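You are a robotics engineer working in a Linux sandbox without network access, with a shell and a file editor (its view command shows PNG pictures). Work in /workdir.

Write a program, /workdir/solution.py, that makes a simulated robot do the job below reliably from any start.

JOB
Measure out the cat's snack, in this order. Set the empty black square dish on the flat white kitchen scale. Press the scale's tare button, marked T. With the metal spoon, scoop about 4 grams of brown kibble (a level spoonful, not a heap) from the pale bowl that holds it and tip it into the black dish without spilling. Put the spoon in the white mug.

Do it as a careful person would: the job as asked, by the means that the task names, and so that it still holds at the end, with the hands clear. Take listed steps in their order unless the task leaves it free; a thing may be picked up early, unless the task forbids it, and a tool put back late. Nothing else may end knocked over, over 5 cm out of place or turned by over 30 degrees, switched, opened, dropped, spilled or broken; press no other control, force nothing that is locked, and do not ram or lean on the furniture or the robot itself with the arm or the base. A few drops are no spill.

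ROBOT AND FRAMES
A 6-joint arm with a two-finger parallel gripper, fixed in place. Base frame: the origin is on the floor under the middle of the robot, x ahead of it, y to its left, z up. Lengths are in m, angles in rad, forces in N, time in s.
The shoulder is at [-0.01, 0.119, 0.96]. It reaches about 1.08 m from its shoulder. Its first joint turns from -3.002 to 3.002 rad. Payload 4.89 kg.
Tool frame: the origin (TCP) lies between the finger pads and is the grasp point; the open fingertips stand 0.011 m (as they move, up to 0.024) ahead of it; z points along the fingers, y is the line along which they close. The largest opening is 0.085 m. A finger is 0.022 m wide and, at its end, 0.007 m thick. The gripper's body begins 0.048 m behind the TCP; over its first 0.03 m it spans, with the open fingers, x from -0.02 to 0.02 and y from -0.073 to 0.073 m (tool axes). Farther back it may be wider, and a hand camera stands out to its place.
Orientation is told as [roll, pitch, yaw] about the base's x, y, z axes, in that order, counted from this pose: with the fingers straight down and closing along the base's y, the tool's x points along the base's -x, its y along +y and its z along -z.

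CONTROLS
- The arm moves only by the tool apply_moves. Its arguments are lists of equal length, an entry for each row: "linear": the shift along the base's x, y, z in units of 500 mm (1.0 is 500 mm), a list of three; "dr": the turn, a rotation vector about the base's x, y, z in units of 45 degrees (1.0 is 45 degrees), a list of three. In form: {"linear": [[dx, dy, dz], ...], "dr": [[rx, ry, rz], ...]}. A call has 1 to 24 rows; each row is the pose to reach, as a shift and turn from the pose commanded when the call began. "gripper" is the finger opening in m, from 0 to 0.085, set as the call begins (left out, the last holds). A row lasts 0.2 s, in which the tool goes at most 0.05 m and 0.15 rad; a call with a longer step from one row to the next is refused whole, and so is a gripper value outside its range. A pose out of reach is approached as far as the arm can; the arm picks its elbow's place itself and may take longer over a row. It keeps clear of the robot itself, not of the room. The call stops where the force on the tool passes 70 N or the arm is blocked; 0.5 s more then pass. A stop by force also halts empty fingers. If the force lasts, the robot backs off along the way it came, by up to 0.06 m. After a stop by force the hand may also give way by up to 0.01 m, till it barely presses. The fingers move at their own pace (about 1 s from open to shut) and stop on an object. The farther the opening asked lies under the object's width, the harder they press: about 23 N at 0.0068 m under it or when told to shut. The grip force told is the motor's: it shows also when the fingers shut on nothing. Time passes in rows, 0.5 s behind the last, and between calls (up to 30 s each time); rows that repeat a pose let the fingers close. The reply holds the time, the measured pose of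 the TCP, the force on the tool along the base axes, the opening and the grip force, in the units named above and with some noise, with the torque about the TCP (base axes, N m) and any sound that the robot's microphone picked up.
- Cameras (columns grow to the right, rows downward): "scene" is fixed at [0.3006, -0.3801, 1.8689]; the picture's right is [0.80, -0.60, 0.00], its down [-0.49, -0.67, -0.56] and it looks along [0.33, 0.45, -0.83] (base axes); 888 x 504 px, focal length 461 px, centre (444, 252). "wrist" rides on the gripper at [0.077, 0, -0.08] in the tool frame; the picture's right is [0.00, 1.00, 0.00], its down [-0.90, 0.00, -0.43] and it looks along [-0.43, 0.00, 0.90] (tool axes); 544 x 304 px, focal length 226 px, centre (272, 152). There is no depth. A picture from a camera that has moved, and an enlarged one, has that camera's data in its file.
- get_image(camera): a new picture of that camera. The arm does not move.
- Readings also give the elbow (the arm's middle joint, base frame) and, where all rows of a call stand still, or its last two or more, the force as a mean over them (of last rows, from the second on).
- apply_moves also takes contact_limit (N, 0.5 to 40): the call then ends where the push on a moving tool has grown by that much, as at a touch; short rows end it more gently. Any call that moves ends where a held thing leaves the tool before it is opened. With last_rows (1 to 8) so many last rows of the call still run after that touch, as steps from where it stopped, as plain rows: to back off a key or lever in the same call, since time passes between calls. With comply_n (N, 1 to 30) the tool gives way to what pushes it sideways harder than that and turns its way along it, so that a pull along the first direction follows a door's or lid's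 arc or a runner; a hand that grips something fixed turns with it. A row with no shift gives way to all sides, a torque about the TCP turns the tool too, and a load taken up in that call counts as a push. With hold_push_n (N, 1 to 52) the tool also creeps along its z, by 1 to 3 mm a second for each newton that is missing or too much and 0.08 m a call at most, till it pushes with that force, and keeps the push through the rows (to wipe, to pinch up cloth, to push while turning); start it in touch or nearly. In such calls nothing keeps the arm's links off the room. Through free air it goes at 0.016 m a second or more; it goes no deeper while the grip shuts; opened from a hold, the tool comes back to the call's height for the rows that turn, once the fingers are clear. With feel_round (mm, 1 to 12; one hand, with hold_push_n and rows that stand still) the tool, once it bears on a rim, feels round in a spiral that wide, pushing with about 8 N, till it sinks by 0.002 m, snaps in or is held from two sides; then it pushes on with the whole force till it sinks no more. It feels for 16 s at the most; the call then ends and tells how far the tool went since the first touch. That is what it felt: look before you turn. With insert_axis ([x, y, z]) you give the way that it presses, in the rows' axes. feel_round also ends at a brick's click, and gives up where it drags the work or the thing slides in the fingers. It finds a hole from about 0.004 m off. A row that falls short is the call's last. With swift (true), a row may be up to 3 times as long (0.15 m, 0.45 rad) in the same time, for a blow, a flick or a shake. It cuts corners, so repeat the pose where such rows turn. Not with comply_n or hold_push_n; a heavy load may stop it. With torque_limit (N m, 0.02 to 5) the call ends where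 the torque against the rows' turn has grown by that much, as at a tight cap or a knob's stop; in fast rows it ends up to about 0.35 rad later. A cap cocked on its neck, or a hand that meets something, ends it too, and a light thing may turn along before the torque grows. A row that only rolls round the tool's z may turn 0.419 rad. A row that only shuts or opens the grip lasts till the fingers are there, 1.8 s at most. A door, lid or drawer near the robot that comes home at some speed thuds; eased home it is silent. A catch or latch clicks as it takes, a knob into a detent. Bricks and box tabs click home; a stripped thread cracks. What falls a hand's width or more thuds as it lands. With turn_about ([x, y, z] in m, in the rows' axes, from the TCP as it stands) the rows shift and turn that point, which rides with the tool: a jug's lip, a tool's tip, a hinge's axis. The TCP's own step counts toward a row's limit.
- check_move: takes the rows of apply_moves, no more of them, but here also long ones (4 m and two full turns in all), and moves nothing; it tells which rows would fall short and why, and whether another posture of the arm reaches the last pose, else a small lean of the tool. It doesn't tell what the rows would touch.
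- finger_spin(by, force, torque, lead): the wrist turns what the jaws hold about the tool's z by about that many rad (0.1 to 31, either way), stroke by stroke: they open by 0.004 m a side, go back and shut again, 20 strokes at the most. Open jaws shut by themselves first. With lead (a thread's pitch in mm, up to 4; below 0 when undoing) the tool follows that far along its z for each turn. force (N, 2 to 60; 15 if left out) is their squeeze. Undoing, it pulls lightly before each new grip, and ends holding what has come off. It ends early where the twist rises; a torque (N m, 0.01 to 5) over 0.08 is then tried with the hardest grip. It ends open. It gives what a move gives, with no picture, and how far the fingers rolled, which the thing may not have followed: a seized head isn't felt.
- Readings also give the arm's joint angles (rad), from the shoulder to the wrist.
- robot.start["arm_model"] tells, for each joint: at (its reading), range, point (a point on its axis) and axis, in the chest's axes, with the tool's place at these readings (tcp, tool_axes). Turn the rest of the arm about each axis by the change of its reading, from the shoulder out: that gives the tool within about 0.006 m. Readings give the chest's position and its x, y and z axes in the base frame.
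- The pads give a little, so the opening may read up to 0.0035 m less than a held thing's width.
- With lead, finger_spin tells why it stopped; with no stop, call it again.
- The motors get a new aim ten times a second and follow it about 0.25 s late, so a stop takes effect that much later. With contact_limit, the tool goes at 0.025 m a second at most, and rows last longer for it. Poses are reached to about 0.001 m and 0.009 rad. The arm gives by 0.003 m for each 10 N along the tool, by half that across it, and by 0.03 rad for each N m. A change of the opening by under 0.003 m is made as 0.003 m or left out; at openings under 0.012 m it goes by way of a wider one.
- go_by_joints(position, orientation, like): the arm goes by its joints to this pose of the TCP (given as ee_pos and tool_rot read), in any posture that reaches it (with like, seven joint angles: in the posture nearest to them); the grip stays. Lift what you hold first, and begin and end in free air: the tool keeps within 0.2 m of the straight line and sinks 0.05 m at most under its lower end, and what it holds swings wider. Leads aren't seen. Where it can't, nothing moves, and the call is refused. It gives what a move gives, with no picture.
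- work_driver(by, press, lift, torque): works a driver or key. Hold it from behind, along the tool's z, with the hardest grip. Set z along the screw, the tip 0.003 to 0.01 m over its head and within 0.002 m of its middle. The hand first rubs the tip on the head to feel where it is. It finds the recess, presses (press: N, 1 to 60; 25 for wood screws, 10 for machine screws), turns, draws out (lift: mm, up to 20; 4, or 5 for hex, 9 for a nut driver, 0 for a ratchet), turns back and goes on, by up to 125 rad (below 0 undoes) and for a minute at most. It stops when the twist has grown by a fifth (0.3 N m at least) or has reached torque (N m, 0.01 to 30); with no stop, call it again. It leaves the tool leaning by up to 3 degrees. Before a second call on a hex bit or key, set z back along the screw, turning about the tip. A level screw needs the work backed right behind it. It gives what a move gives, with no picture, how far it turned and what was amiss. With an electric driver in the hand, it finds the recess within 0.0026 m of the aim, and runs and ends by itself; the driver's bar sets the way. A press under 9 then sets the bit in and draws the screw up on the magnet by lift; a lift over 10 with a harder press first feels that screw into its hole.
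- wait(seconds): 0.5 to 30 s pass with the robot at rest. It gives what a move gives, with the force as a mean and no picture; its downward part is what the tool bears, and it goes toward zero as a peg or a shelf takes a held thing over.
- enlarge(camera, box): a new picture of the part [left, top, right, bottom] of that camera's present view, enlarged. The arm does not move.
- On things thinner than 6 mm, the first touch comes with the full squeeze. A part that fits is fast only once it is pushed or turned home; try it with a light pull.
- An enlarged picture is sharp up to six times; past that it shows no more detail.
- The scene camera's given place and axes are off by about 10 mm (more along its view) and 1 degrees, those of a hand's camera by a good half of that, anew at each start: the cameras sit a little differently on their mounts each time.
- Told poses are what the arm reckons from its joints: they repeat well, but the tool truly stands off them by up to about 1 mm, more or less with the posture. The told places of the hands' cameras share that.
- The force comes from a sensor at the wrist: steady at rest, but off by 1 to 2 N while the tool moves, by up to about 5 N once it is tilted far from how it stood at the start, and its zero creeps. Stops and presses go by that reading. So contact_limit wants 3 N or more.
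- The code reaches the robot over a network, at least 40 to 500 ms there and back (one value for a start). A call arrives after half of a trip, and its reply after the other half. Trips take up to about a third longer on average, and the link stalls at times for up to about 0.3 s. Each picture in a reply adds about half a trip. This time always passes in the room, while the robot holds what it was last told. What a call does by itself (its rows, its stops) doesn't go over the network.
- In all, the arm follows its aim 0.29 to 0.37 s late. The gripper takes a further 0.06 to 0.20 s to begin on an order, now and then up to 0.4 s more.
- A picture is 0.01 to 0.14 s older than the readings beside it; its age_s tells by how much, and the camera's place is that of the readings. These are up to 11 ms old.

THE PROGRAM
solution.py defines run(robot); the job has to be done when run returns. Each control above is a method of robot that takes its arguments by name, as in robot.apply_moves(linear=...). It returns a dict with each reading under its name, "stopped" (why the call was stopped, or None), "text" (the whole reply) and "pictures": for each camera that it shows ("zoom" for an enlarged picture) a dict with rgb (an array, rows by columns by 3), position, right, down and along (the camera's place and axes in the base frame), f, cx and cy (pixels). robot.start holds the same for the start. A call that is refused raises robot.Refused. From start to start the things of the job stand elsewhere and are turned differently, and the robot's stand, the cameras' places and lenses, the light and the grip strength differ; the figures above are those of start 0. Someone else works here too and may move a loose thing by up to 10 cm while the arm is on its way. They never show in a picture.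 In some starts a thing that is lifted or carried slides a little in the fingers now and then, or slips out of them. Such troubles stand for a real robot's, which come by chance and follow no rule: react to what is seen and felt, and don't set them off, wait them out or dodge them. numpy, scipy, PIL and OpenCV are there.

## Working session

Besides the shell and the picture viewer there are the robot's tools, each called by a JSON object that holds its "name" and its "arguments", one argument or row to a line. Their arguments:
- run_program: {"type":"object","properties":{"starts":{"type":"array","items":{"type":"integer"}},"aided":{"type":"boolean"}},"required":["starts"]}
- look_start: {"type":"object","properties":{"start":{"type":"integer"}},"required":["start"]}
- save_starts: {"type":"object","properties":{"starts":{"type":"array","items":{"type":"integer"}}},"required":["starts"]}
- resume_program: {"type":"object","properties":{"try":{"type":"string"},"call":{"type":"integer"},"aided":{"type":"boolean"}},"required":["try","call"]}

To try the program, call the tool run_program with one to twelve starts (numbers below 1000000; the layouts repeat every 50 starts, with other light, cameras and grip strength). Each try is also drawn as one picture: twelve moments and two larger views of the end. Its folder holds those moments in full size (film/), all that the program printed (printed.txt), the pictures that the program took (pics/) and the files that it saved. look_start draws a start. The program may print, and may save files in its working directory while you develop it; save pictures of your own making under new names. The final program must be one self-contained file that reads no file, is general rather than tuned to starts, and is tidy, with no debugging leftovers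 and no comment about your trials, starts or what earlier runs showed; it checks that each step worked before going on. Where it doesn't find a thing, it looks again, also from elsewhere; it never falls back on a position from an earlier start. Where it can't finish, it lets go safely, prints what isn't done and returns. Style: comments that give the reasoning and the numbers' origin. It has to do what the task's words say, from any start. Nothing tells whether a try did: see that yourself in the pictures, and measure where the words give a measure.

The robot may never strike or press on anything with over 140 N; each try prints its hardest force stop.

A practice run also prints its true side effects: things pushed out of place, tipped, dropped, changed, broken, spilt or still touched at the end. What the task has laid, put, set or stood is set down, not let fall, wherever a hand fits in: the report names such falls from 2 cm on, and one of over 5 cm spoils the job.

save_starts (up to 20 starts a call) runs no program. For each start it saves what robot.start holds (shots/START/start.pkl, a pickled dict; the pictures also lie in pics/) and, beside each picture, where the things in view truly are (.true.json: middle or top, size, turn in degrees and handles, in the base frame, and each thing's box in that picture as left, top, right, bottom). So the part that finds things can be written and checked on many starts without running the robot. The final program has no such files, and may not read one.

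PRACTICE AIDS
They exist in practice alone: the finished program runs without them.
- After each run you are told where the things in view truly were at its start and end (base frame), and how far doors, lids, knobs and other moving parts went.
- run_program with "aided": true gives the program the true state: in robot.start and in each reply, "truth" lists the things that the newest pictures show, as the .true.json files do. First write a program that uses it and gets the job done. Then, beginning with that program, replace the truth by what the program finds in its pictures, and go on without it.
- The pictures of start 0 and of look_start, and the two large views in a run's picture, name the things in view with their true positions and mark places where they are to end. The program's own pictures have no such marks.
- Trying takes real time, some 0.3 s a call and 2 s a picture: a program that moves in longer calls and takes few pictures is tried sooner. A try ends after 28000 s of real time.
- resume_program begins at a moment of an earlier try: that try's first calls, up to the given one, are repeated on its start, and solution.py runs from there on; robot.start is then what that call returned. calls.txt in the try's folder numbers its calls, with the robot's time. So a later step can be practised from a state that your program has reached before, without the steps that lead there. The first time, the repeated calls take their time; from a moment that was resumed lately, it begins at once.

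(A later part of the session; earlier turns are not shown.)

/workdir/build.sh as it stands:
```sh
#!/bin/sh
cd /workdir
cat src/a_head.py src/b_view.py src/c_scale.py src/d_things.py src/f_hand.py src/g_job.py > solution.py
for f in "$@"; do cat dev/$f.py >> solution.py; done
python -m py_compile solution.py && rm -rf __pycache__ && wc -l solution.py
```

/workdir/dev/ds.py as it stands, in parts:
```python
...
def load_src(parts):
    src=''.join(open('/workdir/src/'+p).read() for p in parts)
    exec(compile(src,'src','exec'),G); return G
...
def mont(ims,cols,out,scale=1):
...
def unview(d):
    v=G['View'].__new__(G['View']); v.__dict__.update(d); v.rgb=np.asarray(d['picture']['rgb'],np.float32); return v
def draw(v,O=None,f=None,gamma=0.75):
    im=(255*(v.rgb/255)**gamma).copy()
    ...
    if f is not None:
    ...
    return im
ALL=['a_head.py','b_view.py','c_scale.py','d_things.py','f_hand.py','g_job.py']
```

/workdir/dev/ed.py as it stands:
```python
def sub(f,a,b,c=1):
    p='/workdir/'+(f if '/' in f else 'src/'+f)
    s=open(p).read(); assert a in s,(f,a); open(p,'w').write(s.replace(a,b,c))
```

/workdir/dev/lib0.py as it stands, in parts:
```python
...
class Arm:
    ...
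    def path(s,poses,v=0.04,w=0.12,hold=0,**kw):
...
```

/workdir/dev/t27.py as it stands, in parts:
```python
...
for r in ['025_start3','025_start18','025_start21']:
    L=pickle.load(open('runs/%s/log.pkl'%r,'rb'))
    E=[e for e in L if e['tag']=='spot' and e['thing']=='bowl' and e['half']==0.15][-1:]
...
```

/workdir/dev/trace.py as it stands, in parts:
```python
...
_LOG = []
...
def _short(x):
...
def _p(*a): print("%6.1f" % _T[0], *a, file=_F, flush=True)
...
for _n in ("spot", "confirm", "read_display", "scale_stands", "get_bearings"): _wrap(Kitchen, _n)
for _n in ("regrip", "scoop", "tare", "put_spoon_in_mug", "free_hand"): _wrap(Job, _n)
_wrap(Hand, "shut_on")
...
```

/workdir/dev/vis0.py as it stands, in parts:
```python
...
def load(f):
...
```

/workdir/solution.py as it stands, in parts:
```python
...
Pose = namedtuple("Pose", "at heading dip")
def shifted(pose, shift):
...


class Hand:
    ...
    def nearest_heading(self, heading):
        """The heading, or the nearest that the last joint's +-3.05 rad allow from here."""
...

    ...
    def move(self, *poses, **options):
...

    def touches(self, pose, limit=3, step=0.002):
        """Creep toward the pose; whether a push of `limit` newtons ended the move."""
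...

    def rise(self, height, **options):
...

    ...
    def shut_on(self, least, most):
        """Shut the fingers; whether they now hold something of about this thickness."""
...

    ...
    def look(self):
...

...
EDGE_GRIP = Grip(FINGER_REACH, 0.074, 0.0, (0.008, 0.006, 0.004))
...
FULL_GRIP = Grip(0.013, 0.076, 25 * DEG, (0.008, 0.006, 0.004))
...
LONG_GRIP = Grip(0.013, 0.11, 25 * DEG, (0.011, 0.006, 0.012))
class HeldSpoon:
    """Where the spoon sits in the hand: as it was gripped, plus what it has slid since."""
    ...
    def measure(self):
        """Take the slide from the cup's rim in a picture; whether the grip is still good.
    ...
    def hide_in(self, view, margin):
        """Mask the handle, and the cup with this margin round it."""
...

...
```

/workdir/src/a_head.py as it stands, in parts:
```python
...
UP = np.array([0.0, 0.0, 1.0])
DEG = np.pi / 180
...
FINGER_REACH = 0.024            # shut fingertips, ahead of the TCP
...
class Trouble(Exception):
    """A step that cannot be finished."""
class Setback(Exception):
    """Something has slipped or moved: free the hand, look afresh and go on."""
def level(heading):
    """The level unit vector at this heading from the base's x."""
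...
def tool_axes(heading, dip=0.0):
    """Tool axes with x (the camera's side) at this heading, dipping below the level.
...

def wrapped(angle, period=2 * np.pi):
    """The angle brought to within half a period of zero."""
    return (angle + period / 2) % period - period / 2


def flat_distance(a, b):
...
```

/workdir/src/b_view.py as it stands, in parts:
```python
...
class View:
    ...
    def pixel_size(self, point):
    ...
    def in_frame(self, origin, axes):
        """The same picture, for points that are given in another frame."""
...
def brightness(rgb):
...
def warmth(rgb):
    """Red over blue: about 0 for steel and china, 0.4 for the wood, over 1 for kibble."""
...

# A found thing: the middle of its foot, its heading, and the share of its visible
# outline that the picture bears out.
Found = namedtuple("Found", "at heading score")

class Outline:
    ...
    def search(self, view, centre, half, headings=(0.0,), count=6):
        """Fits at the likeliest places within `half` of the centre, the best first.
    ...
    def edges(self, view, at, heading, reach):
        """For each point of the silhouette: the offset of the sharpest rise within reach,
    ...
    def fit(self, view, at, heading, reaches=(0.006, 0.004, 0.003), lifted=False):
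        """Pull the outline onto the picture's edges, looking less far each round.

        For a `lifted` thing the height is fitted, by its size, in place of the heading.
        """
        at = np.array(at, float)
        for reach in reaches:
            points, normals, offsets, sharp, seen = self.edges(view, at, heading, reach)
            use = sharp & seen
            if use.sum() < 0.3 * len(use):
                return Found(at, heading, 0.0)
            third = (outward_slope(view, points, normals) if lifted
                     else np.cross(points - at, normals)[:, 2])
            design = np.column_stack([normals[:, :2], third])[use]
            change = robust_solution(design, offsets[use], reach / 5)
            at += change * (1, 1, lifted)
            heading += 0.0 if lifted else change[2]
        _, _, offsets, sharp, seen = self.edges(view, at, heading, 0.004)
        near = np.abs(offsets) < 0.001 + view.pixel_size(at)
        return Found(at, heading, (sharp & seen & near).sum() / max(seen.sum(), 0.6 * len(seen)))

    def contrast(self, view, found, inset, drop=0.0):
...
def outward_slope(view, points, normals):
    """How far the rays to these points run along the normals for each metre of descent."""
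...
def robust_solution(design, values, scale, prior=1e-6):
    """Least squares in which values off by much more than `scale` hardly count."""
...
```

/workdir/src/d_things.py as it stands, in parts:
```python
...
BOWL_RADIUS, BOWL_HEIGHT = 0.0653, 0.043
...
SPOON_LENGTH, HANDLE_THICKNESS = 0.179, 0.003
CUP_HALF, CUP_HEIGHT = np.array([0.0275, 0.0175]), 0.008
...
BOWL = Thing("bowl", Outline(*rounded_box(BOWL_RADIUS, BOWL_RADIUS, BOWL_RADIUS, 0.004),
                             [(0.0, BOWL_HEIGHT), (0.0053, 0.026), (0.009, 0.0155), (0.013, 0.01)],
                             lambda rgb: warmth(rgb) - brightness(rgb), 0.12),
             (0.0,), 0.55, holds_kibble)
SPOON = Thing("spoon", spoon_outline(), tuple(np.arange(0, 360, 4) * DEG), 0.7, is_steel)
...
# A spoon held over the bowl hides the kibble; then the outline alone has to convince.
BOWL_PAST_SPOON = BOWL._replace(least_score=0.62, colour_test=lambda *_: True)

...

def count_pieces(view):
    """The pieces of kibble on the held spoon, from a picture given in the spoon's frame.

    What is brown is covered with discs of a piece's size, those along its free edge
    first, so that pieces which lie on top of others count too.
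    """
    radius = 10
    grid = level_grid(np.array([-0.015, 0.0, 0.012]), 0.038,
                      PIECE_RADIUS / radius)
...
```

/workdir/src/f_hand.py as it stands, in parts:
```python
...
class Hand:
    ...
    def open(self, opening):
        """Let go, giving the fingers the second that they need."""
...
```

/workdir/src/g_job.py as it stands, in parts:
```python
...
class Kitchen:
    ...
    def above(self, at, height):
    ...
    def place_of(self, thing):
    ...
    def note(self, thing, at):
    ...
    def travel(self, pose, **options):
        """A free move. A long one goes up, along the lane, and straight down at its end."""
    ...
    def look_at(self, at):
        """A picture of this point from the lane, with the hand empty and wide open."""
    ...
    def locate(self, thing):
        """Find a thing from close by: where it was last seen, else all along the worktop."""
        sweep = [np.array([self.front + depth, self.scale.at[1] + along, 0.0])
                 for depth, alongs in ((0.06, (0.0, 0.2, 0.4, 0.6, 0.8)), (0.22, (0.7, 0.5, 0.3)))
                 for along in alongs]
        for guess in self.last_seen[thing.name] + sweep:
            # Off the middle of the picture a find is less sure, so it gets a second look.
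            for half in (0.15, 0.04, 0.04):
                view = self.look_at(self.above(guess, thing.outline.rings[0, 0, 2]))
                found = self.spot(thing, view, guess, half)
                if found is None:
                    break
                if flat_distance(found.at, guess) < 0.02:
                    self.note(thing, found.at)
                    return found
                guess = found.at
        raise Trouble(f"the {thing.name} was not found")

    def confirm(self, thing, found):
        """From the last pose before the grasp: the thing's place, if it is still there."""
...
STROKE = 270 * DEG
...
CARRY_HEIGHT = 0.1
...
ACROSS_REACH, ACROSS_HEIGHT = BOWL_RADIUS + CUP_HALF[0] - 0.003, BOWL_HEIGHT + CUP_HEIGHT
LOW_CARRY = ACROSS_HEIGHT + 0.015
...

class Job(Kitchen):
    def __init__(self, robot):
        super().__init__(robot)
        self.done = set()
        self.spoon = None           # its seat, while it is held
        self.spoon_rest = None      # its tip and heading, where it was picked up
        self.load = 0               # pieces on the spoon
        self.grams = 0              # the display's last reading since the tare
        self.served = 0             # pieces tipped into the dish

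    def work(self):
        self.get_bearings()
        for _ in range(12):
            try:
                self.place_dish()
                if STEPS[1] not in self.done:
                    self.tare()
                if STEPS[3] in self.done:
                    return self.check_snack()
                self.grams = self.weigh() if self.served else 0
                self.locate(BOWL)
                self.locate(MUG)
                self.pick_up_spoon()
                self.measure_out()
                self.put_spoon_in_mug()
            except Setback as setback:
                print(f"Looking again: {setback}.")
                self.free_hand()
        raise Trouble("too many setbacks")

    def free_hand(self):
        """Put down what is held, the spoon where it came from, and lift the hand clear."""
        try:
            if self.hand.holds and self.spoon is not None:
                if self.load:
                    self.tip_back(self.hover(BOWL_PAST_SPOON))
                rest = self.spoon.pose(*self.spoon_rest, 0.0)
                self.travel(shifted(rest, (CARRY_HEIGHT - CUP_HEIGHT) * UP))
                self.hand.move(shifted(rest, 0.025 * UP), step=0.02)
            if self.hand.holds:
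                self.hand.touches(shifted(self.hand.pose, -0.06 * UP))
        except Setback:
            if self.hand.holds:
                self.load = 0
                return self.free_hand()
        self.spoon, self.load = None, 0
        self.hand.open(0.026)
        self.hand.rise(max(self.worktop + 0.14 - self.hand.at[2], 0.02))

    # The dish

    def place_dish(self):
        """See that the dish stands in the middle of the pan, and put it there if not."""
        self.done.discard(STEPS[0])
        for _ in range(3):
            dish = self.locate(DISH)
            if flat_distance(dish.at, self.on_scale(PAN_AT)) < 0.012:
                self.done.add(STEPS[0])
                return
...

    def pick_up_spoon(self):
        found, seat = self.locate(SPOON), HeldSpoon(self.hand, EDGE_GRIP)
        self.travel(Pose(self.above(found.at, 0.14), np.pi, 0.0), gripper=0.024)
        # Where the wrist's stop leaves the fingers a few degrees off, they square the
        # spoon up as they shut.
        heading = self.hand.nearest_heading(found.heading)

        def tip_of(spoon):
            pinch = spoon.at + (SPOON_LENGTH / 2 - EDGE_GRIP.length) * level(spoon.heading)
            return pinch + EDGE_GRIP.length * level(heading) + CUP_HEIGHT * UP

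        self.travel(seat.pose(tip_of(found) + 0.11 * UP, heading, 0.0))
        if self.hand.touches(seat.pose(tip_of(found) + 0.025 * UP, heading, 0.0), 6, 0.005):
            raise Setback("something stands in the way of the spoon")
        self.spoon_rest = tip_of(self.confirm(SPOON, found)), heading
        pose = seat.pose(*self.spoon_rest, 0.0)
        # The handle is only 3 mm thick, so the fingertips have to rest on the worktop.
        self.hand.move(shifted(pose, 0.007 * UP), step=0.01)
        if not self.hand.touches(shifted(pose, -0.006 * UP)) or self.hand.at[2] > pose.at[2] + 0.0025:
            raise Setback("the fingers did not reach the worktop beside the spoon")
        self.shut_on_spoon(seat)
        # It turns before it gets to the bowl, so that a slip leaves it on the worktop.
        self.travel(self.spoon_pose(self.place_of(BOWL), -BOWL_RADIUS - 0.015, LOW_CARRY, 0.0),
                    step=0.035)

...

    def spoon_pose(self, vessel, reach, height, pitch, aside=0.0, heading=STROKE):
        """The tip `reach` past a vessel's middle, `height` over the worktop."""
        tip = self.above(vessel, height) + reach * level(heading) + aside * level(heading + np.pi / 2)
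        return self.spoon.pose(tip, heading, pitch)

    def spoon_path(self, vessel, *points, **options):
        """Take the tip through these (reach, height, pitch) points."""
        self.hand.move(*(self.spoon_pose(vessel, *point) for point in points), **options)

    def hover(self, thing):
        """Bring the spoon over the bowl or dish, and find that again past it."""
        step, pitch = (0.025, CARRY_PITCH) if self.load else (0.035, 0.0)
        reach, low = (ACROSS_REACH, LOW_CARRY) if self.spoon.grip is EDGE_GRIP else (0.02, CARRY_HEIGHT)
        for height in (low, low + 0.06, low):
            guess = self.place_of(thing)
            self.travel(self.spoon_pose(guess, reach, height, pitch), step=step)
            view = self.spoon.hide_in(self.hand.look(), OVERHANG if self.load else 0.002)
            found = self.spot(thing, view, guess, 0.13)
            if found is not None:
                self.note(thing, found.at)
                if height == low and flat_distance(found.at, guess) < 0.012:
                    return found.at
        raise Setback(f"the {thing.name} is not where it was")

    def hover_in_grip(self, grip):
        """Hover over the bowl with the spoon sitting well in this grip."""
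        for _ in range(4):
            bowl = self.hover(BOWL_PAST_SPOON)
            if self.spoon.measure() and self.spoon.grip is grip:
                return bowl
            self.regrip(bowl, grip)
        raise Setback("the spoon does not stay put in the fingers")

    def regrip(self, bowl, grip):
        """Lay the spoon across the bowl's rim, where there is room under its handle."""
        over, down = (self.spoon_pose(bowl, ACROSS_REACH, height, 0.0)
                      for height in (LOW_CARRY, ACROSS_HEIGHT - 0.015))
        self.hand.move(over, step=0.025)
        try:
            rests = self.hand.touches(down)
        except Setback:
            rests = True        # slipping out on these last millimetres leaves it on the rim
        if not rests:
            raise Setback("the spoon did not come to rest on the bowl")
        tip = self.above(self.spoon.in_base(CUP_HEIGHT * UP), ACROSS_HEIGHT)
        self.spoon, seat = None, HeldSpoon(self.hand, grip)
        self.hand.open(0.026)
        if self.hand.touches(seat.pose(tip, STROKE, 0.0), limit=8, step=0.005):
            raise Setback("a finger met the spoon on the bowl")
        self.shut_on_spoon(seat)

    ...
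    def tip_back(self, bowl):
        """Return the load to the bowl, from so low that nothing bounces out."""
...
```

{"name": "resume_program", "arguments": {
  "try": "025_start18",
  "call": 147
}}

```text
start 18: the program crashed; ended at 246 s after 0 calls; force stops 0; side effects: none; picture: runs/026_start18/film.png
truly, at the start (base frame, m): feeder dish middle [0.577, -0.032, 0.932], turned -22.0 degrees; kitchen scale pan top [0.668, -0.26, 0.928], turned -90.0 degrees; kitchen scale tare button middle [0.564, -0.315, 0.929], slid to -0.0 (shut 0.0, open 0.002); dessert spoon middle [0.63, 0.27, 0.914], turned -90.0 degrees; cat bowl middle [0.576, 0.166, 0.932], turned -7.0 degrees; mug middle [0.816, 0.324, 0.96], turned -120.0 degrees
truly, at the end (base frame, m): feeder dish middle [0.669, -0.259, 0.95], turned 0.0 degrees; kitchen scale pan top [0.668, -0.26, 0.928], turned -90.0 degrees; kitchen scale tare button middle [0.564, -0.315, 0.929], slid to -0.0 (shut 0.0, open 0.002); dessert spoon middle [0.581, 0.177, 0.957], turned 178.0 degrees; cat bowl middle [0.576, 0.166, 0.932], turned -7.0 degrees; mug middle [0.816, 0.324, 0.96], turned -120.0 degrees; short glass middle [0.73, 0.78, 0.946], turned -90.0 degrees; dish brush middle [0.86, 0.66, 0.928], turned -20.0 degrees; small tray middle [0.835, 0.36, 0.916], turned -85.0 degrees; dishwasher program dial middle [0.468, 0.572, 0.767], turned to 0.0 degrees (shut 0.0, open 240.0); kitchen roll middle [1.025, 0.435, 1.025], turned -90.0 degrees; sponge middle [0.92, 0.82, 0.924]; kettle middle [0.852, 0.191, 1.024], turned 125.0 degrees; kettle lid middle [0.868, 0.168, 1.125], turned to -0.0 degrees (shut 0.0, open 82.0)
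truly, parts that move: kitchen scale tare button slides from 0 (shut) to 2 (open) mm: -0 at the start, -0 to 1.6 on the way, -0 at the end; kettle lid turns from 0 (shut) to 82 (open) degrees: -0 at the start, -0 to -0 on the way, -0 at the end; milk frother start button slides from 0 (shut) to 2 (open) mm: -0 at the start, -0 to -0 on the way, -0 at the end; washing machine program dial turns from 0 (shut) to 315 (open) degrees: 0 at the start, 0 to 0 on the way, 0 at the end; microwave door turns from 0 (shut) to 100 (open) degrees: 0 at the start, 0 to 0 on the way, 0 at the end; microwave power dial turns from 0 (shut) to 180 (open) degrees: 180 at the start, 180 to 180 on the way, 180 at the end; microwave timer dial turns from 0 (shut) to 300 (open) degrees: 0 at the start, 0 to 0 on the way, 0 at the end; washing machine power button slides from 0 (shut) to 2 (open) mm: -0 at the start, -0 to -0 on the way, -0 at the end
Traceback (most recent call last):
  File "solution.py", line 1351, in run
    k = Kitchen(robot); k.worktop = 0.9103; k.front = 0.5644
  File "solution.py", line 804, in __init__
    self.hand = Hand(robot)
                ~~~~^^^^^^^
  File "solution.py", line 582, in __init__
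    self.focal = robot.start["pictures"]["wrist"]["f"]
                 ~~~~~~~~~~~~~~~~~~~~~~~^^^^^^^^^
KeyError: 'wrist'
```

```bash
cd /workdir && tail -15 solution.py && sed -i 's/^        self.focal = robot.start\["pictures"\]\["wrist"\]\["f"\]$/        self.focal = 226.0/' solution.py && grep -n "self.focal =" solution.py && ls runs | tail -3
```

```text
    else:
        print(f"Done: the scale shows {job.grams} g, and the spoon is in the mug.")


def run(robot):
    k = Kitchen(robot); k.worktop = 0.9103; k.front = 0.5644
    print(robot.start.keys())
    am = robot.apply_moves
    def loud(**kw):
        r = am(**kw); print(len(kw["linear"]), r["text"][:700]); return r
    robot.apply_moves = loud
    try:
        k.look_at(np.array([0.5644 + 0.22, -0.259 + 0.7, 0.918]))
    except Trouble as e:
        print(e, k.hand.pose)
582:        self.focal = 226.0
025_start3
025_start66
026_start18
```

{"name": "resume_program", "arguments": {
  "try": "025_start18",
  "call": 147
}}

```text
start 18: the program ran to its end; ended at 247 s after 1 calls; force stops 0; side effects: none; picture: runs/027_start18/film.png
truly, at the start (base frame, m): feeder dish middle [0.577, -0.032, 0.932], turned -22.0 degrees; kitchen scale pan top [0.668, -0.26, 0.928], turned -90.0 degrees; kitchen scale tare button middle [0.564, -0.315, 0.929], slid to -0.0 (shut 0.0, open 0.002); dessert spoon middle [0.63, 0.27, 0.914], turned -90.0 degrees; cat bowl middle [0.576, 0.166, 0.932], turned -7.0 degrees; mug middle [0.816, 0.324, 0.96], turned -120.0 degrees
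truly, at the end (base frame, m): feeder dish middle [0.669, -0.259, 0.95], turned 0.0 degrees; kitchen scale pan top [0.668, -0.26, 0.928], turned -90.0 degrees; kitchen scale tare button middle [0.564, -0.315, 0.929], slid to -0.0 (shut 0.0, open 0.002); dessert spoon middle [0.581, 0.177, 0.957], turned 178.0 degrees; cat bowl middle [0.576, 0.166, 0.932], turned -7.0 degrees; mug middle [0.816, 0.324, 0.96], turned -120.0 degrees; short glass middle [0.73, 0.78, 0.946], turned -90.0 degrees; dish brush middle [0.86, 0.66, 0.928], turned -20.0 degrees; small tray middle [0.835, 0.36, 0.916], turned -85.0 degrees; kitchen roll middle [1.025, 0.435, 1.025], turned -90.0 degrees; kettle lid middle [0.868, 0.168, 1.125], turned to -0.0 degrees (shut 0.0, open 82.0); kettle switch middle [0.918, 0.266, 0.948], turned to 0.0 degrees (shut 0.0, open 14.0); dishwasher program dial middle [0.468, 0.572, 0.767], turned to 0.0 degrees (shut 0.0, open 240.0); kettle middle [0.852, 0.191, 1.024], turned 125.0 degrees
truly, parts that move: kitchen scale tare button slides from 0 (shut) to 2 (open) mm: -0 at the start, -0 to -0 on the way, -0 at the end; dishwasher program dial turns from 0 (shut) to 240 (open) degrees: 0 at the start, 0 to 0 on the way, 0 at the end; kettle switch turns from 0 (shut) to 14 (open) degrees: 0 at the start, 0 to 0 on the way, 0 at the end; kettle lid turns from 0 (shut) to 82 (open) degrees: -0 at the start, -0 to -0 on the way, -0 at the end
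dict_keys(['stopped', 'text', 't', 'ee_pos', 'tool_rot', 'contact_force', 'wrist_torque', 'opening', 'grip_force', 'joint angles', 'elbow', "joints allow a turn about the tool's z of", 'chest position', 'chest axes', 'pictures', 'arm_model'])
10 t: 247.1
ee_pos: [0.6542, 0.5402, 1.1594]
tool_rot: [-0.002, -0.021, 0.002]
contact_force: [-0.4, -0.5, -0.1]
wrist_torque: [0.06, -0.05, 0.01]
opening: 0.0852
grip_force: 0.0
joint angles: [0.574, 0.993, 0.0, 0.019, 1.028, 1.583, 0.572]
elbow: [0.3551, 0.1991, 1.1921]
out of reach, approached as far as the arm can: row 3 (row 3: joint 3 at its end (1 is at the shoulder); short by 0.011 m and 0.0 rad)
joints allow a turn about the tool's z of: [2.443, -3.491]
chest position: [0.0001, -0.0, 0.9597]
chest axes: [[1.0, 0.0, -0.0001], [0.0, 1.0, 0.0], [0.0001, 0.0, 1.0]]
the arm was stopped on its way Pose(at=array([0.6542, 0.5402, 1.1594]), heading=np.float64(3.1435506566207536), dip=np.float64(0.021000041987722998))
```

```bash
cd /workdir && ./build.sh && cat > dev/t21.py <<'E'
import sys; sys.path.insert(0,'dev')
from ds import *
g=load_src(ALL); globals().update(g)
ims=[]
for r in sys.argv[1:]:
    L=pickle.load(open(r+'/log.pkl','rb'))
    E=[e for e in L if e['tag']=='mouth'][-1:]
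    for e in E:
        im=draw(unview(e['view'])); cv2.putText(im,r[5:],(5,20),0,0.6,(255,255,0),1); ims.append(im)
mont(ims,2 if len(ims)<7 else 3,'a',1.3 if len(ims)<7 else 1)
E
python dev/t21.py runs/025_start17 runs/025_start66 runs/025_start16 runs/025_start19; ls runs/025_start17/film
```

```text
1347 solution.py
00_0s.png
01_20s.png
02_32s.png
03_52s.png
04_69s.png
05_90s.png
06_102s.png
07_125s.png
08_149s.png
09_178s.png
10_202s.png
11_224s.png
```

View /workdir/view/a.png

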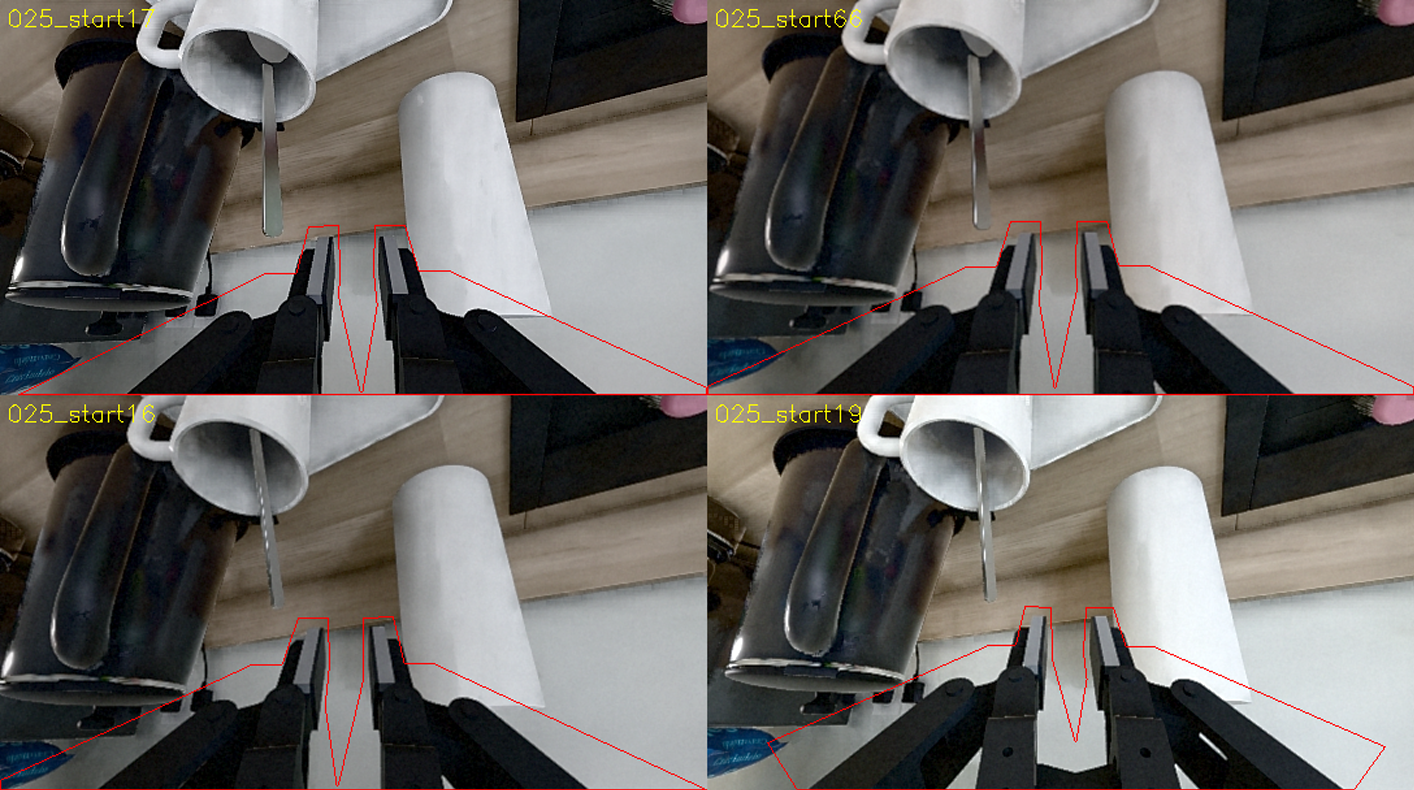

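```bash
cd /workdir && cp -r src dev/src_025 && cat > /tmp/e1.py <<'E'
import sys; sys.path.insert(0,'dev')
from ed import sub
sub('a_head.py','''def wrapped(''','''def spoon_axes(heading, pitch):
    """Axes with x at this heading, pitched down by so much, and z on the upper side."""
    return tool_axes(heading, pitch) * (1, -1, -1)


def wrapped(''')
sub('b_view.py','''# A found thing: the middle of its foot, its heading, and the share of its visible
# outline that the picture bears out.
Found = namedtuple("Found", "at heading score")''','''# A found thing: the middle of its foot, its heading, the share of its visible outline
# that the picture bears out, and its pitch if it does not lie level.
Found = namedtuple("Found", "at heading score pitch", defaults=[0.0])''')
sub('b_view.py','''        _, _, offsets, sharp, seen = self.edges(view, at, heading, 0.004)
        near = np.abs(offsets) < 0.001 + view.pixel_size(at)
        return Found(at, heading, (sharp & seen & near).sum() / max(seen.sum(), 0.6 * len(seen)))
''','''        return Found(at, heading, self.score(view, at, heading))

    def fit_in_space(self, views, at, heading, pitch):
        """Fit the height and the pitch as well, which takes views from several places."""
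        origin = np.zeros(3)
        for reach in (0.014, 0.01, 0.007, 0.005, 0.003, 0.003):
            axes, rows = spoon_axes(heading, pitch), []
            for view in views:
                own = view.in_frame(at, axes)
                points, normals, offsets, sharp, seen = self.edges(own, origin, 0.0, reach)
                slope = outward_slope(own, points, normals)
                rows.append(np.column_stack([normals[:, :2], slope, np.cross(points, normals)[:, 2],
                                             -slope * points[:, 0], offsets])[sharp & seen])
            rows = np.vstack(rows)
            change = robust_solution(rows[:, :5], rows[:, 5], reach / 5, prior=1e-4)
            at, heading, pitch = at + axes @ change[:3], heading + change[3], pitch + change[4]
        axes = spoon_axes(heading, pitch)
        score = np.mean([self.score(view.in_frame(at, axes), origin, 0.0) for view in views])
        return Found(at, heading, score, pitch)

    def score(self, view, at, heading):
        _, _, offsets, sharp, seen = self.edges(view, at, heading, 0.004)
        near = np.abs(offsets) < 0.001 + view.pixel_size(at)
        return (sharp & seen & near).sum() / max(seen.sum(), 0.6 * len(seen))
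''')
sub('d_things.py','''                             lambda rgb: warmth(rgb) - brightness(rgb), 0.12),''','''                             warmth, 0.09, shiny=True),''')
sub('d_things.py','least_score=0.62, colour_test','least_score=0.7, colour_test')
sub('d_things.py','''def count_pieces(view):''','''def spot_propped_spoon(views, centre):
    """The spoon, if it lies near this point of the worktop with the bowl holding it up.

    It can lie level across the rim, with its cup in the bowl, or with its cup on the rim
    and its end on the worktop; the fit starts from each of these heights and pitches.
    """
    fits = [SPOON.outline.fit_in_space(views, found.at, found.heading, pitch * DEG)
            for height, pitch in ((BOWL_HEIGHT, 0), (BOWL_HEIGHT, 24), (BOWL_HEIGHT / 2, -18))
            for found in SPOON.outline.search(views[0], centre + height * UP, 0.11,
                                              SPOON.headings, count=3)]
    best = max(fits, key=lambda fit: fit.score)
    return best if best.score > 0.6 and best.at[2] > centre[2] + 0.01 else None


def count_pieces(view):''')

sub('g_job.py','''((0.06, (0.0, 0.2, 0.4, 0.6, 0.8)), (0.22, (0.7, 0.5, 0.3)))''','''((0.06, (0.0, 0.23, 0.46, 0.69)), (0.22, (0.65, 0.4)))''')
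sub('g_job.py','''        self.spoon_rest = None      # its tip and heading, where it was picked up
''','')
sub('g_job.py','''        for _ in range(12):
            try:''','''        for setbacks in range(12):
            try:''')
sub('g_job.py','''                self.pick_up_spoon()
''','''                if not (setbacks and self.take_spoon_off_bowl()):
                    self.take_spoon_off_worktop()
''')
a=open('src/g_job.py').read()
i=a.index('    def free_hand(self):'); j=a.index('    # The dish\n')
a=a[:i]+'''    def free_hand(self):
        """Put down what is held, the spoon beside the bowl, and lift the hand clear."""
        try:
            if self.hand.holds and self.spoon is not None:
                if self.load:
                    self.tip_back(self.hover(BOWL_PAST_SPOON))
                self.travel(self.before_bowl(LOW_CARRY + 0.01), step=0.035)
            if self.hand.holds:
                self.hand.touches(shifted(self.hand.pose, -0.08 * UP), step=0.003)
        except Setback:
            if self.hand.holds:
                self.load = 0
                return self.free_hand()
        if self.spoon is not None:
            self.note(SPOON, self.hand.at)
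        self.spoon, self.load = None, 0
        self.hand.open(0.026)
        self.hand.rise(max(self.worktop + 0.14 - self.hand.at[2], 0.02))

'''+a[j:]
i=a.index('    def pick_up_spoon(self):'); j=a.index('    def spoon_pose(self')
a=a[:i]+'''    def take_spoon_off_worktop(self):
        found, seat = self.locate(SPOON), HeldSpoon(self.hand, EDGE_GRIP)
        self.travel(Pose(self.above(found.at, 0.14), np.pi, 0.0), gripper=0.024)
        # Where the wrist's stop leaves the fingers a few degrees off, they square the
        # spoon up as they shut.
        heading = self.hand.nearest_heading(found.heading)

        def over(spoon, height):
            pinch = spoon.at + (SPOON_LENGTH / 2 - EDGE_GRIP.length) * level(spoon.heading)
            tip = pinch + EDGE_GRIP.length * level(heading) + (CUP_HEIGHT + height) * UP
            return seat.pose(tip, heading, 0.0)

        self.travel(over(found, 0.11))
        if self.hand.touches(over(found, 0.025), limit=6, step=0.005):
            raise Setback("something stands in the way of the spoon")
        found = self.confirm(SPOON, found)
        # The handle is only 3 mm thick, so the fingertips have to rest on the worktop.
        self.hand.move(over(found, 0.007), step=0.01)
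        if not self.hand.touches(over(found, -0.006)) or self.hand.at[2] > over(found, 0.0025).at[2]:
            raise Setback("the fingers did not reach the worktop beside the spoon")
        self.shut_on_spoon(seat)
        # It turns before it gets to the bowl, so that a slip leaves it on the worktop.
        self.travel(self.before_bowl(LOW_CARRY), step=0.035)
        guess = self.place_of(BOWL)
        self.spoon_path(guess, (ACROSS_REACH, LOW_CARRY, 0.0))
        # Here the cup hides much of the rim: too much for a search, but not for a check.
        bowl = BOWL.outline.fit(seat.hide_in(self.hand.look(), 0.002), guess, 0.0)
        if bowl.score < 0.45 or flat_distance(bowl.at, guess) > 0.006:
            raise Setback("the bowl is not where it was")
        seat.measure()
        self.regrip(bowl.at, FULL_GRIP)

    def take_spoon_off_bowl(self):
        """Take up a spoon that has slipped out onto the bowl; False if none lies there."""
        bowl = self.place_of(BOWL)
        centre = bowl - 0.05 * level(STROKE)
        views = [self.look_at(centre + (x, y, BOWL_HEIGHT))
                 for x, y in ((0.0, 0.0), (-0.06, 0.04), (0.02, -0.05))]
        found = spot_propped_spoon(views, centre)
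        if found is None:
            return False
        heading = self.hand.nearest_heading(found.heading)
        tip = found.at + spoon_axes(found.heading, found.pitch) @ (SPOON_LENGTH / 2, 0, CUP_HEIGHT)
        # Take the handle as near to the usual place as the bowl leaves room for the fingers.
        for length in np.arange(FULL_GRIP.length, SPOON_LENGTH - 0.012, 0.008):
            seat = HeldSpoon(self.hand, FULL_GRIP._replace(length=length))
            pose = seat.pose(tip, heading, found.pitch)
            if clear_of_bowl(pose, bowl):
                break
        else:
            raise Trouble("the spoon lies where the fingers cannot get at it")
        self.travel(shifted(pose, 0.05 * UP), gripper=0.026)
        if self.hand.touches(pose, limit=4, step=0.004):
            raise Setback("a finger met the spoon or the bowl")
        self.shut_on_spoon(seat)
        self.hand.move(*(seat.pose(self.above(tip, CARRY_HEIGHT), heading, pitch)
                         for pitch in (found.pitch, 0.0)), step=0.015)
        if length > LONG_GRIP.length:
            raise Setback("the spoon is held too far back to be laid across the bowl")
        return True

    def shut_on_spoon(self, seat):
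        if not self.hand.shut_on(0.005, 0.015):          # the handle is 7 to 14 mm wide
            raise Setback("the fingers missed the spoon")
        self.spoon = seat
        seat.measure()
        self.hand.rise(0.025, step=0.008)

'''+a[j:]
open('src/g_job.py','w').write(a)
sub('g_job.py','''    def spoon_path(self''','''    def before_bowl(self, height):
        return self.spoon_pose(self.place_of(BOWL), -BOWL_RADIUS - 0.02, height, 0.0)

    def spoon_path(self''')
sub('g_job.py','''        reach, low = (ACROSS_REACH, LOW_CARRY) if self.spoon.grip is EDGE_GRIP else (0.02, CARRY_HEIGHT)
        for height in (low, low + 0.06, low):
            guess = self.place_of(thing)
            self.travel(self.spoon_pose(guess, reach, height, pitch), step=step)''','''        for higher in (0.0, 0.06, 0.0):
            guess = self.place_of(thing)
            self.travel(self.spoon_pose(guess, 0.02, CARRY_HEIGHT + higher, pitch), step=step)''')
sub('g_job.py','if height == low and flat','if not higher and flat')
sub('g_job.py','self.spoon.grip is grip','self.spoon.grip == grip')
sub('g_job.py','''        try:
            rests = self.hand.touches(down)
        except Setback:
            rests = True        # slipping out on these last millimetres leaves it on the rim
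        if not rests:
            raise''','''        if not self.hand.touches(down):
            self.hand.move(over, step=0.02)
            raise''')
sub('g_job.py','''class Job(Kitchen):''','''def clear_of_bowl(pose, bowl):
    """Whether the half-open fingertips keep 3 mm off the kibble, the bowl and the worktop."""
    tips = np.array([(x, y, FINGER_REACH) for x in (-0.011, 0.0, 0.011) for y in (-0.02, 0.0, 0.02)])
    points = pose.at + tips @ tool_axes(pose.heading, pose.dip).T - bowl
    radii = (0.04, 0.054, BOWL_RADIUS + 0.006, BOWL_RADIUS + 0.008)
    solid = np.interp(np.hypot(points[:, 0], points[:, 1]), radii, (0.015, BOWL_HEIGHT, BOWL_HEIGHT, 0.0))
    return np.all(points[:, 2] > solid + 0.003)


class Job(Kitchen):''')
sub('dev/trace.py','''for _n in ("regrip",''','''_prop0 = spot_propped_spoon
def spot_propped_spoon(views, centre):
    r = _prop0(views, centre); _LOG.append(dict(tag="prop", views=[dict(v.__dict__, rgb=None) for v in views], centre=centre, found=r and tuple(r))); _p("propped", _short(r), r and round(r.pitch / DEG, 1)); return r
for _n in ("take_spoon_off_bowl", "regrip",''')
E
python /tmp/e1.py && ./build.sh trace
cat > dev/dropper.py <<'E'


# ---- development only: let the spoon go at chosen places over the bowl
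_PLACES = [0.09, 0.055, 0.035, 0.01, -0.02, -0.045]
_fill0 = Job.regrip
def _regrip_drop(self, bowl, grip):
    if _PLACES and self.spoon.grip is EDGE_GRIP:
        reach = _PLACES.pop(0)
        self.spoon_path(bowl, (reach, LOW_CARRY, 0.0))
        _p("TEST DROP at", reach)
        self.hand.open(0.02)
        raise Setback("test drop")
    _fill0(self, bowl, grip)
Job.regrip = _regrip_drop
_out0 = Job.measure_out
def _out1(self):
    if _PLACES: raise Setback("test: again")
    _out0(self)
Job.measure_out = _out1
E
./build.sh trace dropper && sed -i 's/for setbacks in range(12)/for setbacks in range(24)/' solution.py
```

```text
1490 solution.py
1509 solution.py
```

{"name": "run_program", "arguments": {
  "starts": [20,4]
}}

```text
start 20: the program ran to its end; ended at 929 s after 502 calls; force stops 0; side effects: none; picture: runs/028_start20/film.png
truly, at the start (base frame, m): feeder dish middle [0.618, -0.137, 0.932], turned -103.0 degrees; kitchen scale pan top [0.668, -0.31, 0.928], turned -90.0 degrees; kitchen scale tare button middle [0.564, -0.365, 0.929], slid to -0.0 (shut 0.0, open 0.002); dessert spoon middle [0.633, 0.349, 0.914], turned -157.0 degrees; cat bowl middle [0.598, 0.086, 0.932], turned -132.0 degrees; mug middle [0.816, 0.274, 0.96], turned -120.0 degrees; frother lid middle [0.785, -0.15, 1.098], turned -110.0 degrees; frothing jug middle [0.793, -0.128, 1.022], turned -110.0 degrees; milk frother start button middle [0.727, -0.129, 0.941], slid to -0.0 (shut 0.0, open 0.002); kettle lid middle [0.868, 0.118, 1.125], turned to -0.0 degrees (shut 0.0, open 82.0); milk frother middle [0.785, -0.15, 0.939], turned -110.0 degrees
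truly, at the end (base frame, m): feeder dish middle [0.669, -0.31, 0.95], turned -90.0 degrees; kitchen scale pan top [0.668, -0.31, 0.928], turned -90.0 degrees; kitchen scale tare button middle [0.564, -0.365, 0.929], slid to -0.0 (shut 0.0, open 0.002); dessert spoon middle [0.846, 0.284, 0.995], turned 163.0 degrees; cat bowl middle [0.598, 0.086, 0.932], turned -132.0 degrees; mug middle [0.816, 0.274, 0.96], turned -120.0 degrees; kitchen scale middle [0.65, -0.31, 0.919], turned -90.0 degrees; microwave door middle [0.798, -0.409, 1.046], turned to 0.0 degrees (shut 0.0, open 100.0); frother lid middle [0.785, -0.15, 1.098], turned -110.0 degrees; match box middle [0.87, -0.29, 1.184], turned -10.0 degrees; frothing jug middle [0.793, -0.128, 1.022], turned -110.0 degrees; milk frother start button middle [0.727, -0.129, 0.941], slid to -0.0 (shut 0.0, open 0.002); chocolate gift box middle [0.66, -0.54, 0.942], turned -94.0 degrees; milk frother middle [0.785, -0.15, 0.939], turned -110.0 degrees; microwave power dial middle [0.77, -0.639, 1.097], turned to 180.0 degrees (shut 0.0, open 180.0); microwave timer dial middle [0.77, -0.639, 1.004], turned to 0.0 degrees (shut 0.0, open 300.0)
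truly, parts that move: kitchen scale tare button slides from 0 (shut) to 2 (open) mm: -0 at the start, -0 to 1.3 on the way, -0 at the end; milk frother start button slides from 0 (shut) to 2 (open) mm: -0 at the start, -0 to -0 on the way, -0 at the end; kettle lid turns from 0 (shut) to 82 (open) degrees: -0 at the start, -0 to -0 on the way, -0 at the end; washing machine soap drawer slides from 0 (shut) to 200 (open) mm: 0 at the start, 0 to 0 on the way, 0 at the end; microwave door turns from 0 (shut) to 100 (open) degrees: 0 at the start, 0 to 0 on the way, 0 at the end; microwave power dial turns from 0 (shut) to 180 (open) degrees: 180 at the start, 180 to 180 on the way, 180 at the end; microwave turntable turns from 0 (shut) to 90 (open) degrees: 0 at the start, 0 to 0 on the way, 0 at the end; microwave timer dial turns from 0 (shut) to 300 (open) degrees: 0 at the start, 0 to 0 on the way, 0 at the end
Looking again: test drop.
Looking again: test: again.
Looking again: test drop.
Looking again: the spoon is held too far back to be laid across the bowl.
Looking again: test drop.
Looking again: the spoon is held too far back to be laid across the bowl.
Looking again: test drop.
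Looking again: the spoon is held too far back to be laid across the bowl.
Looking again: test drop.
Looking again: test: again.
Looking again: test drop.
Not done: measuring out 4 g of kibble. The scale last showed 0 g.
counts [0, 0, 1, 1, 0, 0, 0, 1, 1, 1, 0, 0, 0, 0]

start 4: the program ran to its end; ended at 882 s after 457 calls; force stops 0; side effects: none; picture: runs/028_start4/film.png
truly, at the start (base frame, m): feeder dish middle [0.592, -0.066, 0.932], turned -162.0 degrees; kitchen scale pan top [0.668, -0.31, 0.928], turned -90.0 degrees; kitchen scale tare button middle [0.564, -0.365, 0.929], slid to -0.0 (shut 0.0, open 0.002); dessert spoon middle [0.603, 0.329, 0.914], turned 1.0 degrees; cat bowl middle [0.62, 0.122, 0.932], turned 19.0 degrees; mug middle [0.816, 0.274, 0.96], turned -120.0 degrees; frother lid middle [0.785, -0.15, 1.098], turned -110.0 degrees; frothing jug middle [0.793, -0.128, 1.022], turned -110.0 degrees; milk frother start button middle [0.727, -0.129, 0.941], slid to -0.0 (shut 0.0, open 0.002); kitchen scale middle [0.65, -0.31, 0.919], turned -90.0 degrees; milk frother middle [0.785, -0.15, 0.939], turned -110.0 degrees
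truly, at the end (base frame, m): feeder dish middle [0.668, -0.309, 0.95], turned -180.0 degrees; kitchen scale pan top [0.668, -0.31, 0.928], turned -90.0 degrees; kitchen scale tare button middle [0.564, -0.365, 0.929], slid to -0.0 (shut 0.0, open 0.002); dessert spoon middle [0.847, 0.287, 0.995], turned -13.0 degrees; cat bowl middle [0.619, 0.12, 0.932], turned 20.0 degrees; mug middle [0.816, 0.274, 0.96], turned -120.0 degrees; kitchen scale middle [0.65, -0.31, 0.919], turned -90.0 degrees; microwave door middle [0.798, -0.409, 1.046], turned to 0.0 degrees (shut 0.0, open 100.0); frother lid middle [0.785, -0.15, 1.098], turned -110.0 degrees; match box middle [0.87, -0.29, 1.184], turned -10.0 degrees; frothing jug middle [0.793, -0.128, 1.022], turned -110.0 degrees; milk frother start button middle [0.727, -0.129, 0.941], slid to -0.0 (shut 0.0, open 0.002); chocolate gift box middle [0.66, -0.54, 0.942], turned -94.0 degrees; milk frother middle [0.785, -0.15, 0.939], turned -110.0 degrees; microwave power dial middle [0.77, -0.639, 1.097], turned to 180.0 degrees (shut 0.0, open 180.0); microwave timer dial middle [0.77, -0.639, 1.004], turned to 0.0 degrees (shut 0.0, open 300.0)
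truly, parts that move: kitchen scale tare button slides from 0 (shut) to 2 (open) mm: -0 at the start, -0 to 1.5 on the way, -0 at the end; milk frother start button slides from 0 (shut) to 2 (open) mm: -0 at the start, -0 to -0 on the way, -0 at the end; kettle lid turns from 0 (shut) to 82 (open) degrees: -0 at the start, -0 to -0 on the way, -0 at the end; washing machine soap drawer slides from 0 (shut) to 200 (open) mm: 0 at the start, 0 to 0 on the way, 0 at the end; microwave door turns from 0 (shut) to 100 (open) degrees: 0 at the start, 0 to 0 on the way, 0 at the end; microwave power dial turns from 0 (shut) to 180 (open) degrees: 180 at the start, 180 to 180 on the way, 180 at the end; microwave turntable turns from 0 (shut) to 90 (open) degrees: 0 at the start, 0 to 0 on the way, 0 at the end; microwave timer dial turns from 0 (shut) to 300 (open) degrees: 0 at the start, 0 to 0 on the way, 0 at the end
Looking again: test drop.
Looking again: test: again.
Looking again: test drop.
Looking again: the spoon is held too far back to be laid across the bowl.
Looking again: the spoon is not where it was.
Looking again: test drop.
Looking again: the spoon is held too far back to be laid across the bowl.
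Looking again: test drop.
Looking again: the spoon is held too far back to be laid across the bowl.
Looking again: test drop.
Looking again: test: again.
Looking again: test drop.
Done: the scale shows 5 g, and the spoon is in the mug.
counts [7, 7, 11, 12, 10]
```

```bash
cd /workdir && for s in 20 4; do echo == $s; grep -E "propped|TEST|take_spoon|scoop|read_disp|stop: .*left" runs/028_start$s/trace.txt | cut -c1-140; done; sed -n '/TEST DROP at -0.045/,$p' runs/028_start20/trace.txt | cut -c1-150 | head -40; cat dev/t20.py
```

```text
== 20
   8.5 read_display -> 0
  79.0 read_display -> 0
 114.2 TEST DROP at 0.09
 139.4 propped (0.5966 0.0868 0.9544 h270.0 s0.85) -0.0
 155.7 take_spoon_off_bowl -> True
 186.6 propped None None
 186.6 take_spoon_off_bowl -> False
 213.8 TEST DROP at 0.055
 239.1 propped (0.5956 0.1300 0.9486 h278.6 s0.92) 18.2
 287.6 propped None None
 287.6 take_spoon_off_bowl -> False
 317.0 TEST DROP at 0.035
 342.2 propped (0.5957 0.1298 0.9480 h267.6 s0.95) 18.2
 390.6 propped None None
 390.6 take_spoon_off_bowl -> False
 420.5 TEST DROP at 0.01
 445.5 propped (0.5882 0.1507 0.9489 h270.0 s0.85) 20.7
 493.4 propped None None
 493.4 take_spoon_off_bowl -> False
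 522.3 TEST DROP at -0.02
 547.5 propped (0.5960 0.1904 0.9360 h270.8 s0.87) -15.9
 564.4 take_spoon_off_bowl -> True
 594.5 propped None None
 594.5 take_spoon_off_bowl -> False
 622.4 TEST DROP at -0.045
 647.5 propped (0.5969 0.2228 0.9293 h270.3 s0.88) -11.5
 663.7 take_spoon_off_bowl -> True
 675.5 scoop 0.012 -> 0
 690.6 scoop -0.001333333333333334 -> 0
 705.6 scoop -0.005 -> 1
 720.6 scoop -0.005 -> 1
 735.7 scoop -0.005 -> 0
 750.7 scoop -0.005 -> 0
 765.8 scoop -0.005 -> 0
 780.8 scoop -0.005 -> 1
 795.9 scoop -0.005 -> 1
 811.0 scoop -0.005 -> 1
 826.2 scoop -0.005 -> 0
 841.2 scoop -0.005 -> 0
 856.5 scoop -0.005 -> 0
 871.5 scoop -0.005 -> 0
 927.1 read_display -> 0
== 4
   9.0 read_display -> 0
  81.8 read_display -> 0
 121.8 TEST DROP at 0.09
 147.4 propped (0.6204 0.1222 0.9551 h270.1 s0.78) 0.2
 163.5 take_spoon_off_bowl -> True
 195.4 propped None None
 195.4 take_spoon_off_bowl -> False
 224.9 TEST DROP at 0.055
 251.0 propped (0.6223 0.1621 0.9452 h282.7 s0.72) 18.4
 301.9 propped None None
 301.9 take_spoon_off_bowl -> False
 345.2 propped None None
 345.2 take_spoon_off_bowl -> False
 378.5 TEST DROP at 0.035
 404.6 propped (0.6167 0.1610 0.9482 h265.5 s0.75) 16.5
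 453.4 propped None None
 453.4 take_spoon_off_bowl -> False
 484.8 TEST DROP at 0.01
 510.6 propped (0.6182 0.1614 0.9459 h268.7 s0.82) 18.9
 560.5 propped None None
 560.5 take_spoon_off_bowl -> False
 591.6 TEST DROP at -0.02
 617.6 propped (0.6186 0.2185 0.9401 h266.4 s0.88) -16.8
 634.8 take_spoon_off_bowl -> True
 666.6 propped None None
 666.6 take_spoon_off_bowl -> False
 695.0 TEST DROP at -0.045
 721.2 propped (0.6191 0.2525 0.9362 h270.3 s0.94) -15.1
 737.7 take_spoon_off_bowl -> True
 749.7 scoop 0.012 -> 7
 765.2 scoop 0.009166666666666667 -> 7
 780.5 scoop 0.006333333333333333 -> 11
 795.9 scoop 0.0095 -> 12
 811.4 scoop 0.014166666666666666 -> 10
 824.5 read_display -> 5
 880.0 read_display -> 5
 622.4 TEST DROP at -0.045
 627.8 free_hand -> None
 632.2 spot dish 0.15 -> (0.6684 -0.3093 0.9288 h-0.1 s1.00)
 636.3 spot bowl 0.15 -> (0.5967 0.0865 0.9108 h0.0 s0.92)
 639.8 spot mug 0.15 -> (0.8231 0.2902 0.9108 h-0.0 s0.74)
 647.5 propped (0.5969 0.2228 0.9293 h270.3 s0.88) -11.5
 660.0 shut_on 0.005 0.015 -> True
 660.0   opening 0.0088 [0.5968 0.2173 0.9428]
 660.0 seat err 1.0 slide [ 0.  -0.1  0. ] open 0.0088 True
 663.7 take_spoon_off_bowl -> True
 665.9 spot bowl 0.13 -> (0.5970 0.0867 0.9108 h-0.0 s0.84)
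 665.9 seat err 1.0 slide [-0.  -0.2 -0.1] open 0.0088 True
 675.5 scoop 0.012 -> 0
 680.7 spot bowl 0.13 -> (0.5972 0.0869 0.9108 h-0.0 s0.84)
 680.7 seat err 1.0 slide [ 0.  -0.3 -0.1] open 0.0088 True
 690.6 scoop -0.001333333333333334 -> 0
 695.9 spot bowl 0.13 -> (0.5970 0.0868 0.9108 h-0.0 s0.84)
 695.9 seat err 1.0 slide [ 0.  -0.3 -0.2] open 0.0088 True
 705.6 scoop -0.005 -> 1
 710.9 spot bowl 0.13 -> (0.5970 0.0867 0.9108 h0.0 s0.85)
 710.9 seat err 1.0 slide [-0.  -0.3 -0.2] open 0.0088 True
 720.6 scoop -0.005 -> 1
 725.9 spot bowl 0.13 -> (0.5970 0.0868 0.9108 h-0.0 s0.85)
 725.9 seat err 1.0 slide [-0.  -0.3 -0.2] open 0.0088 True
 735.7 scoop -0.005 -> 0
 740.9 spot bowl 0.13 -> (0.5970 0.0866 0.9108 h0.0 s0.86)
 740.9 seat err 1.0 slide [ 0.  -0.2 -0.4] open 0.0088 True
 750.7 scoop -0.005 -> 0
 756.0 spot bowl 0.13 -> (0.5970 0.0867 0.9108 h0.0 s0.85)
 756.0 seat err 1.0 slide [-0.  -0.2 -0.5] open 0.0088 True
 765.8 scoop -0.005 -> 0
 771.0 spot bowl 0.13 -> (0.5972 0.0868 0.9108 h0.0 s0.84)
 771.0 seat err 1.0 slide [-0.1 -0.2 -0.7] open 0.0088 True
 780.8 scoop -0.005 -> 1
 786.1 spot bowl 0.13 -> (0.5971 0.0866 0.9108 h0.0 s0.85)
 786.1 seat err 1.0 slide [-0.1 -0.2 -0.9] open 0.0088 True
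 795.9 scoop -0.005 -> 1
 801.2 spot bowl 0.13 -> (0.5971 0.0867 0.9108 h-0.0 s0.85)
 801.2 seat err 1.0 slide [-0.  -0.2 -1. ] open 0.0088 True
 811.0 scoop -0.005 -> 1
import sys,pickle; sys.path.insert(0,'dev')
from ds import *
g=load_src(ALL); globals().update(g)
ims=[]
for r in sys.argv[1:]:
    L=pickle.load(open(f'runs/{r}/log.pkl','rb'))
    for tag in ('count','dish'):
        es=[e for e in L if e['tag']==tag]
        if not es: ims.append(np.zeros((304,304,3))); continue
        e=es[-1]; v=unview(e['views'][0] if tag=='count' else e['view'])
        im=255*(v.rgb/np.percentile(v.rgb,99.5)).clip(0,1)**0.6
        im=im[:,120:424].copy()
        cv2.putText(im,r[4:]+' '+str(e.get('n','')),(3,295),0,0.6,(0,255,0),2); ims.append(im)
mont(ims,6,'a',0.7 if len(ims)>6 else 1)
```

```bash
cd /workdir && cat > dev/t28.py <<'E'
import sys; sys.path.insert(0,'dev')
from ds import *
g=load_src(ALL); globals().update(g)
ims=[]
for r in sys.argv[1:]:
    L=pickle.load(open(r+'/log.pkl','rb'))
    for e in [e for e in L if e['tag']=='prop']:
        v=unview(e['views'][0]); f=e['found']
        if f:
            own=v.in_frame(f[0],spoon_axes(f[1],f[3])); im=draw(own,SPOON.outline,(np.zeros(3),0.0))
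            cv2.putText(im,'z%.0f p%.0f s%.2f'%(1e3*(f[0][2]-e['centre'][2]),f[3]/DEG,f[2]),(105,20),0,0.5,(255,255,0),1)
        else: im=draw(v)
        ims.append(im[:190,100:460])
mont(ims,4,'a',1)
E
python dev/t28.py runs/028_start20 runs/028_start4
```

```text
(no output)
```

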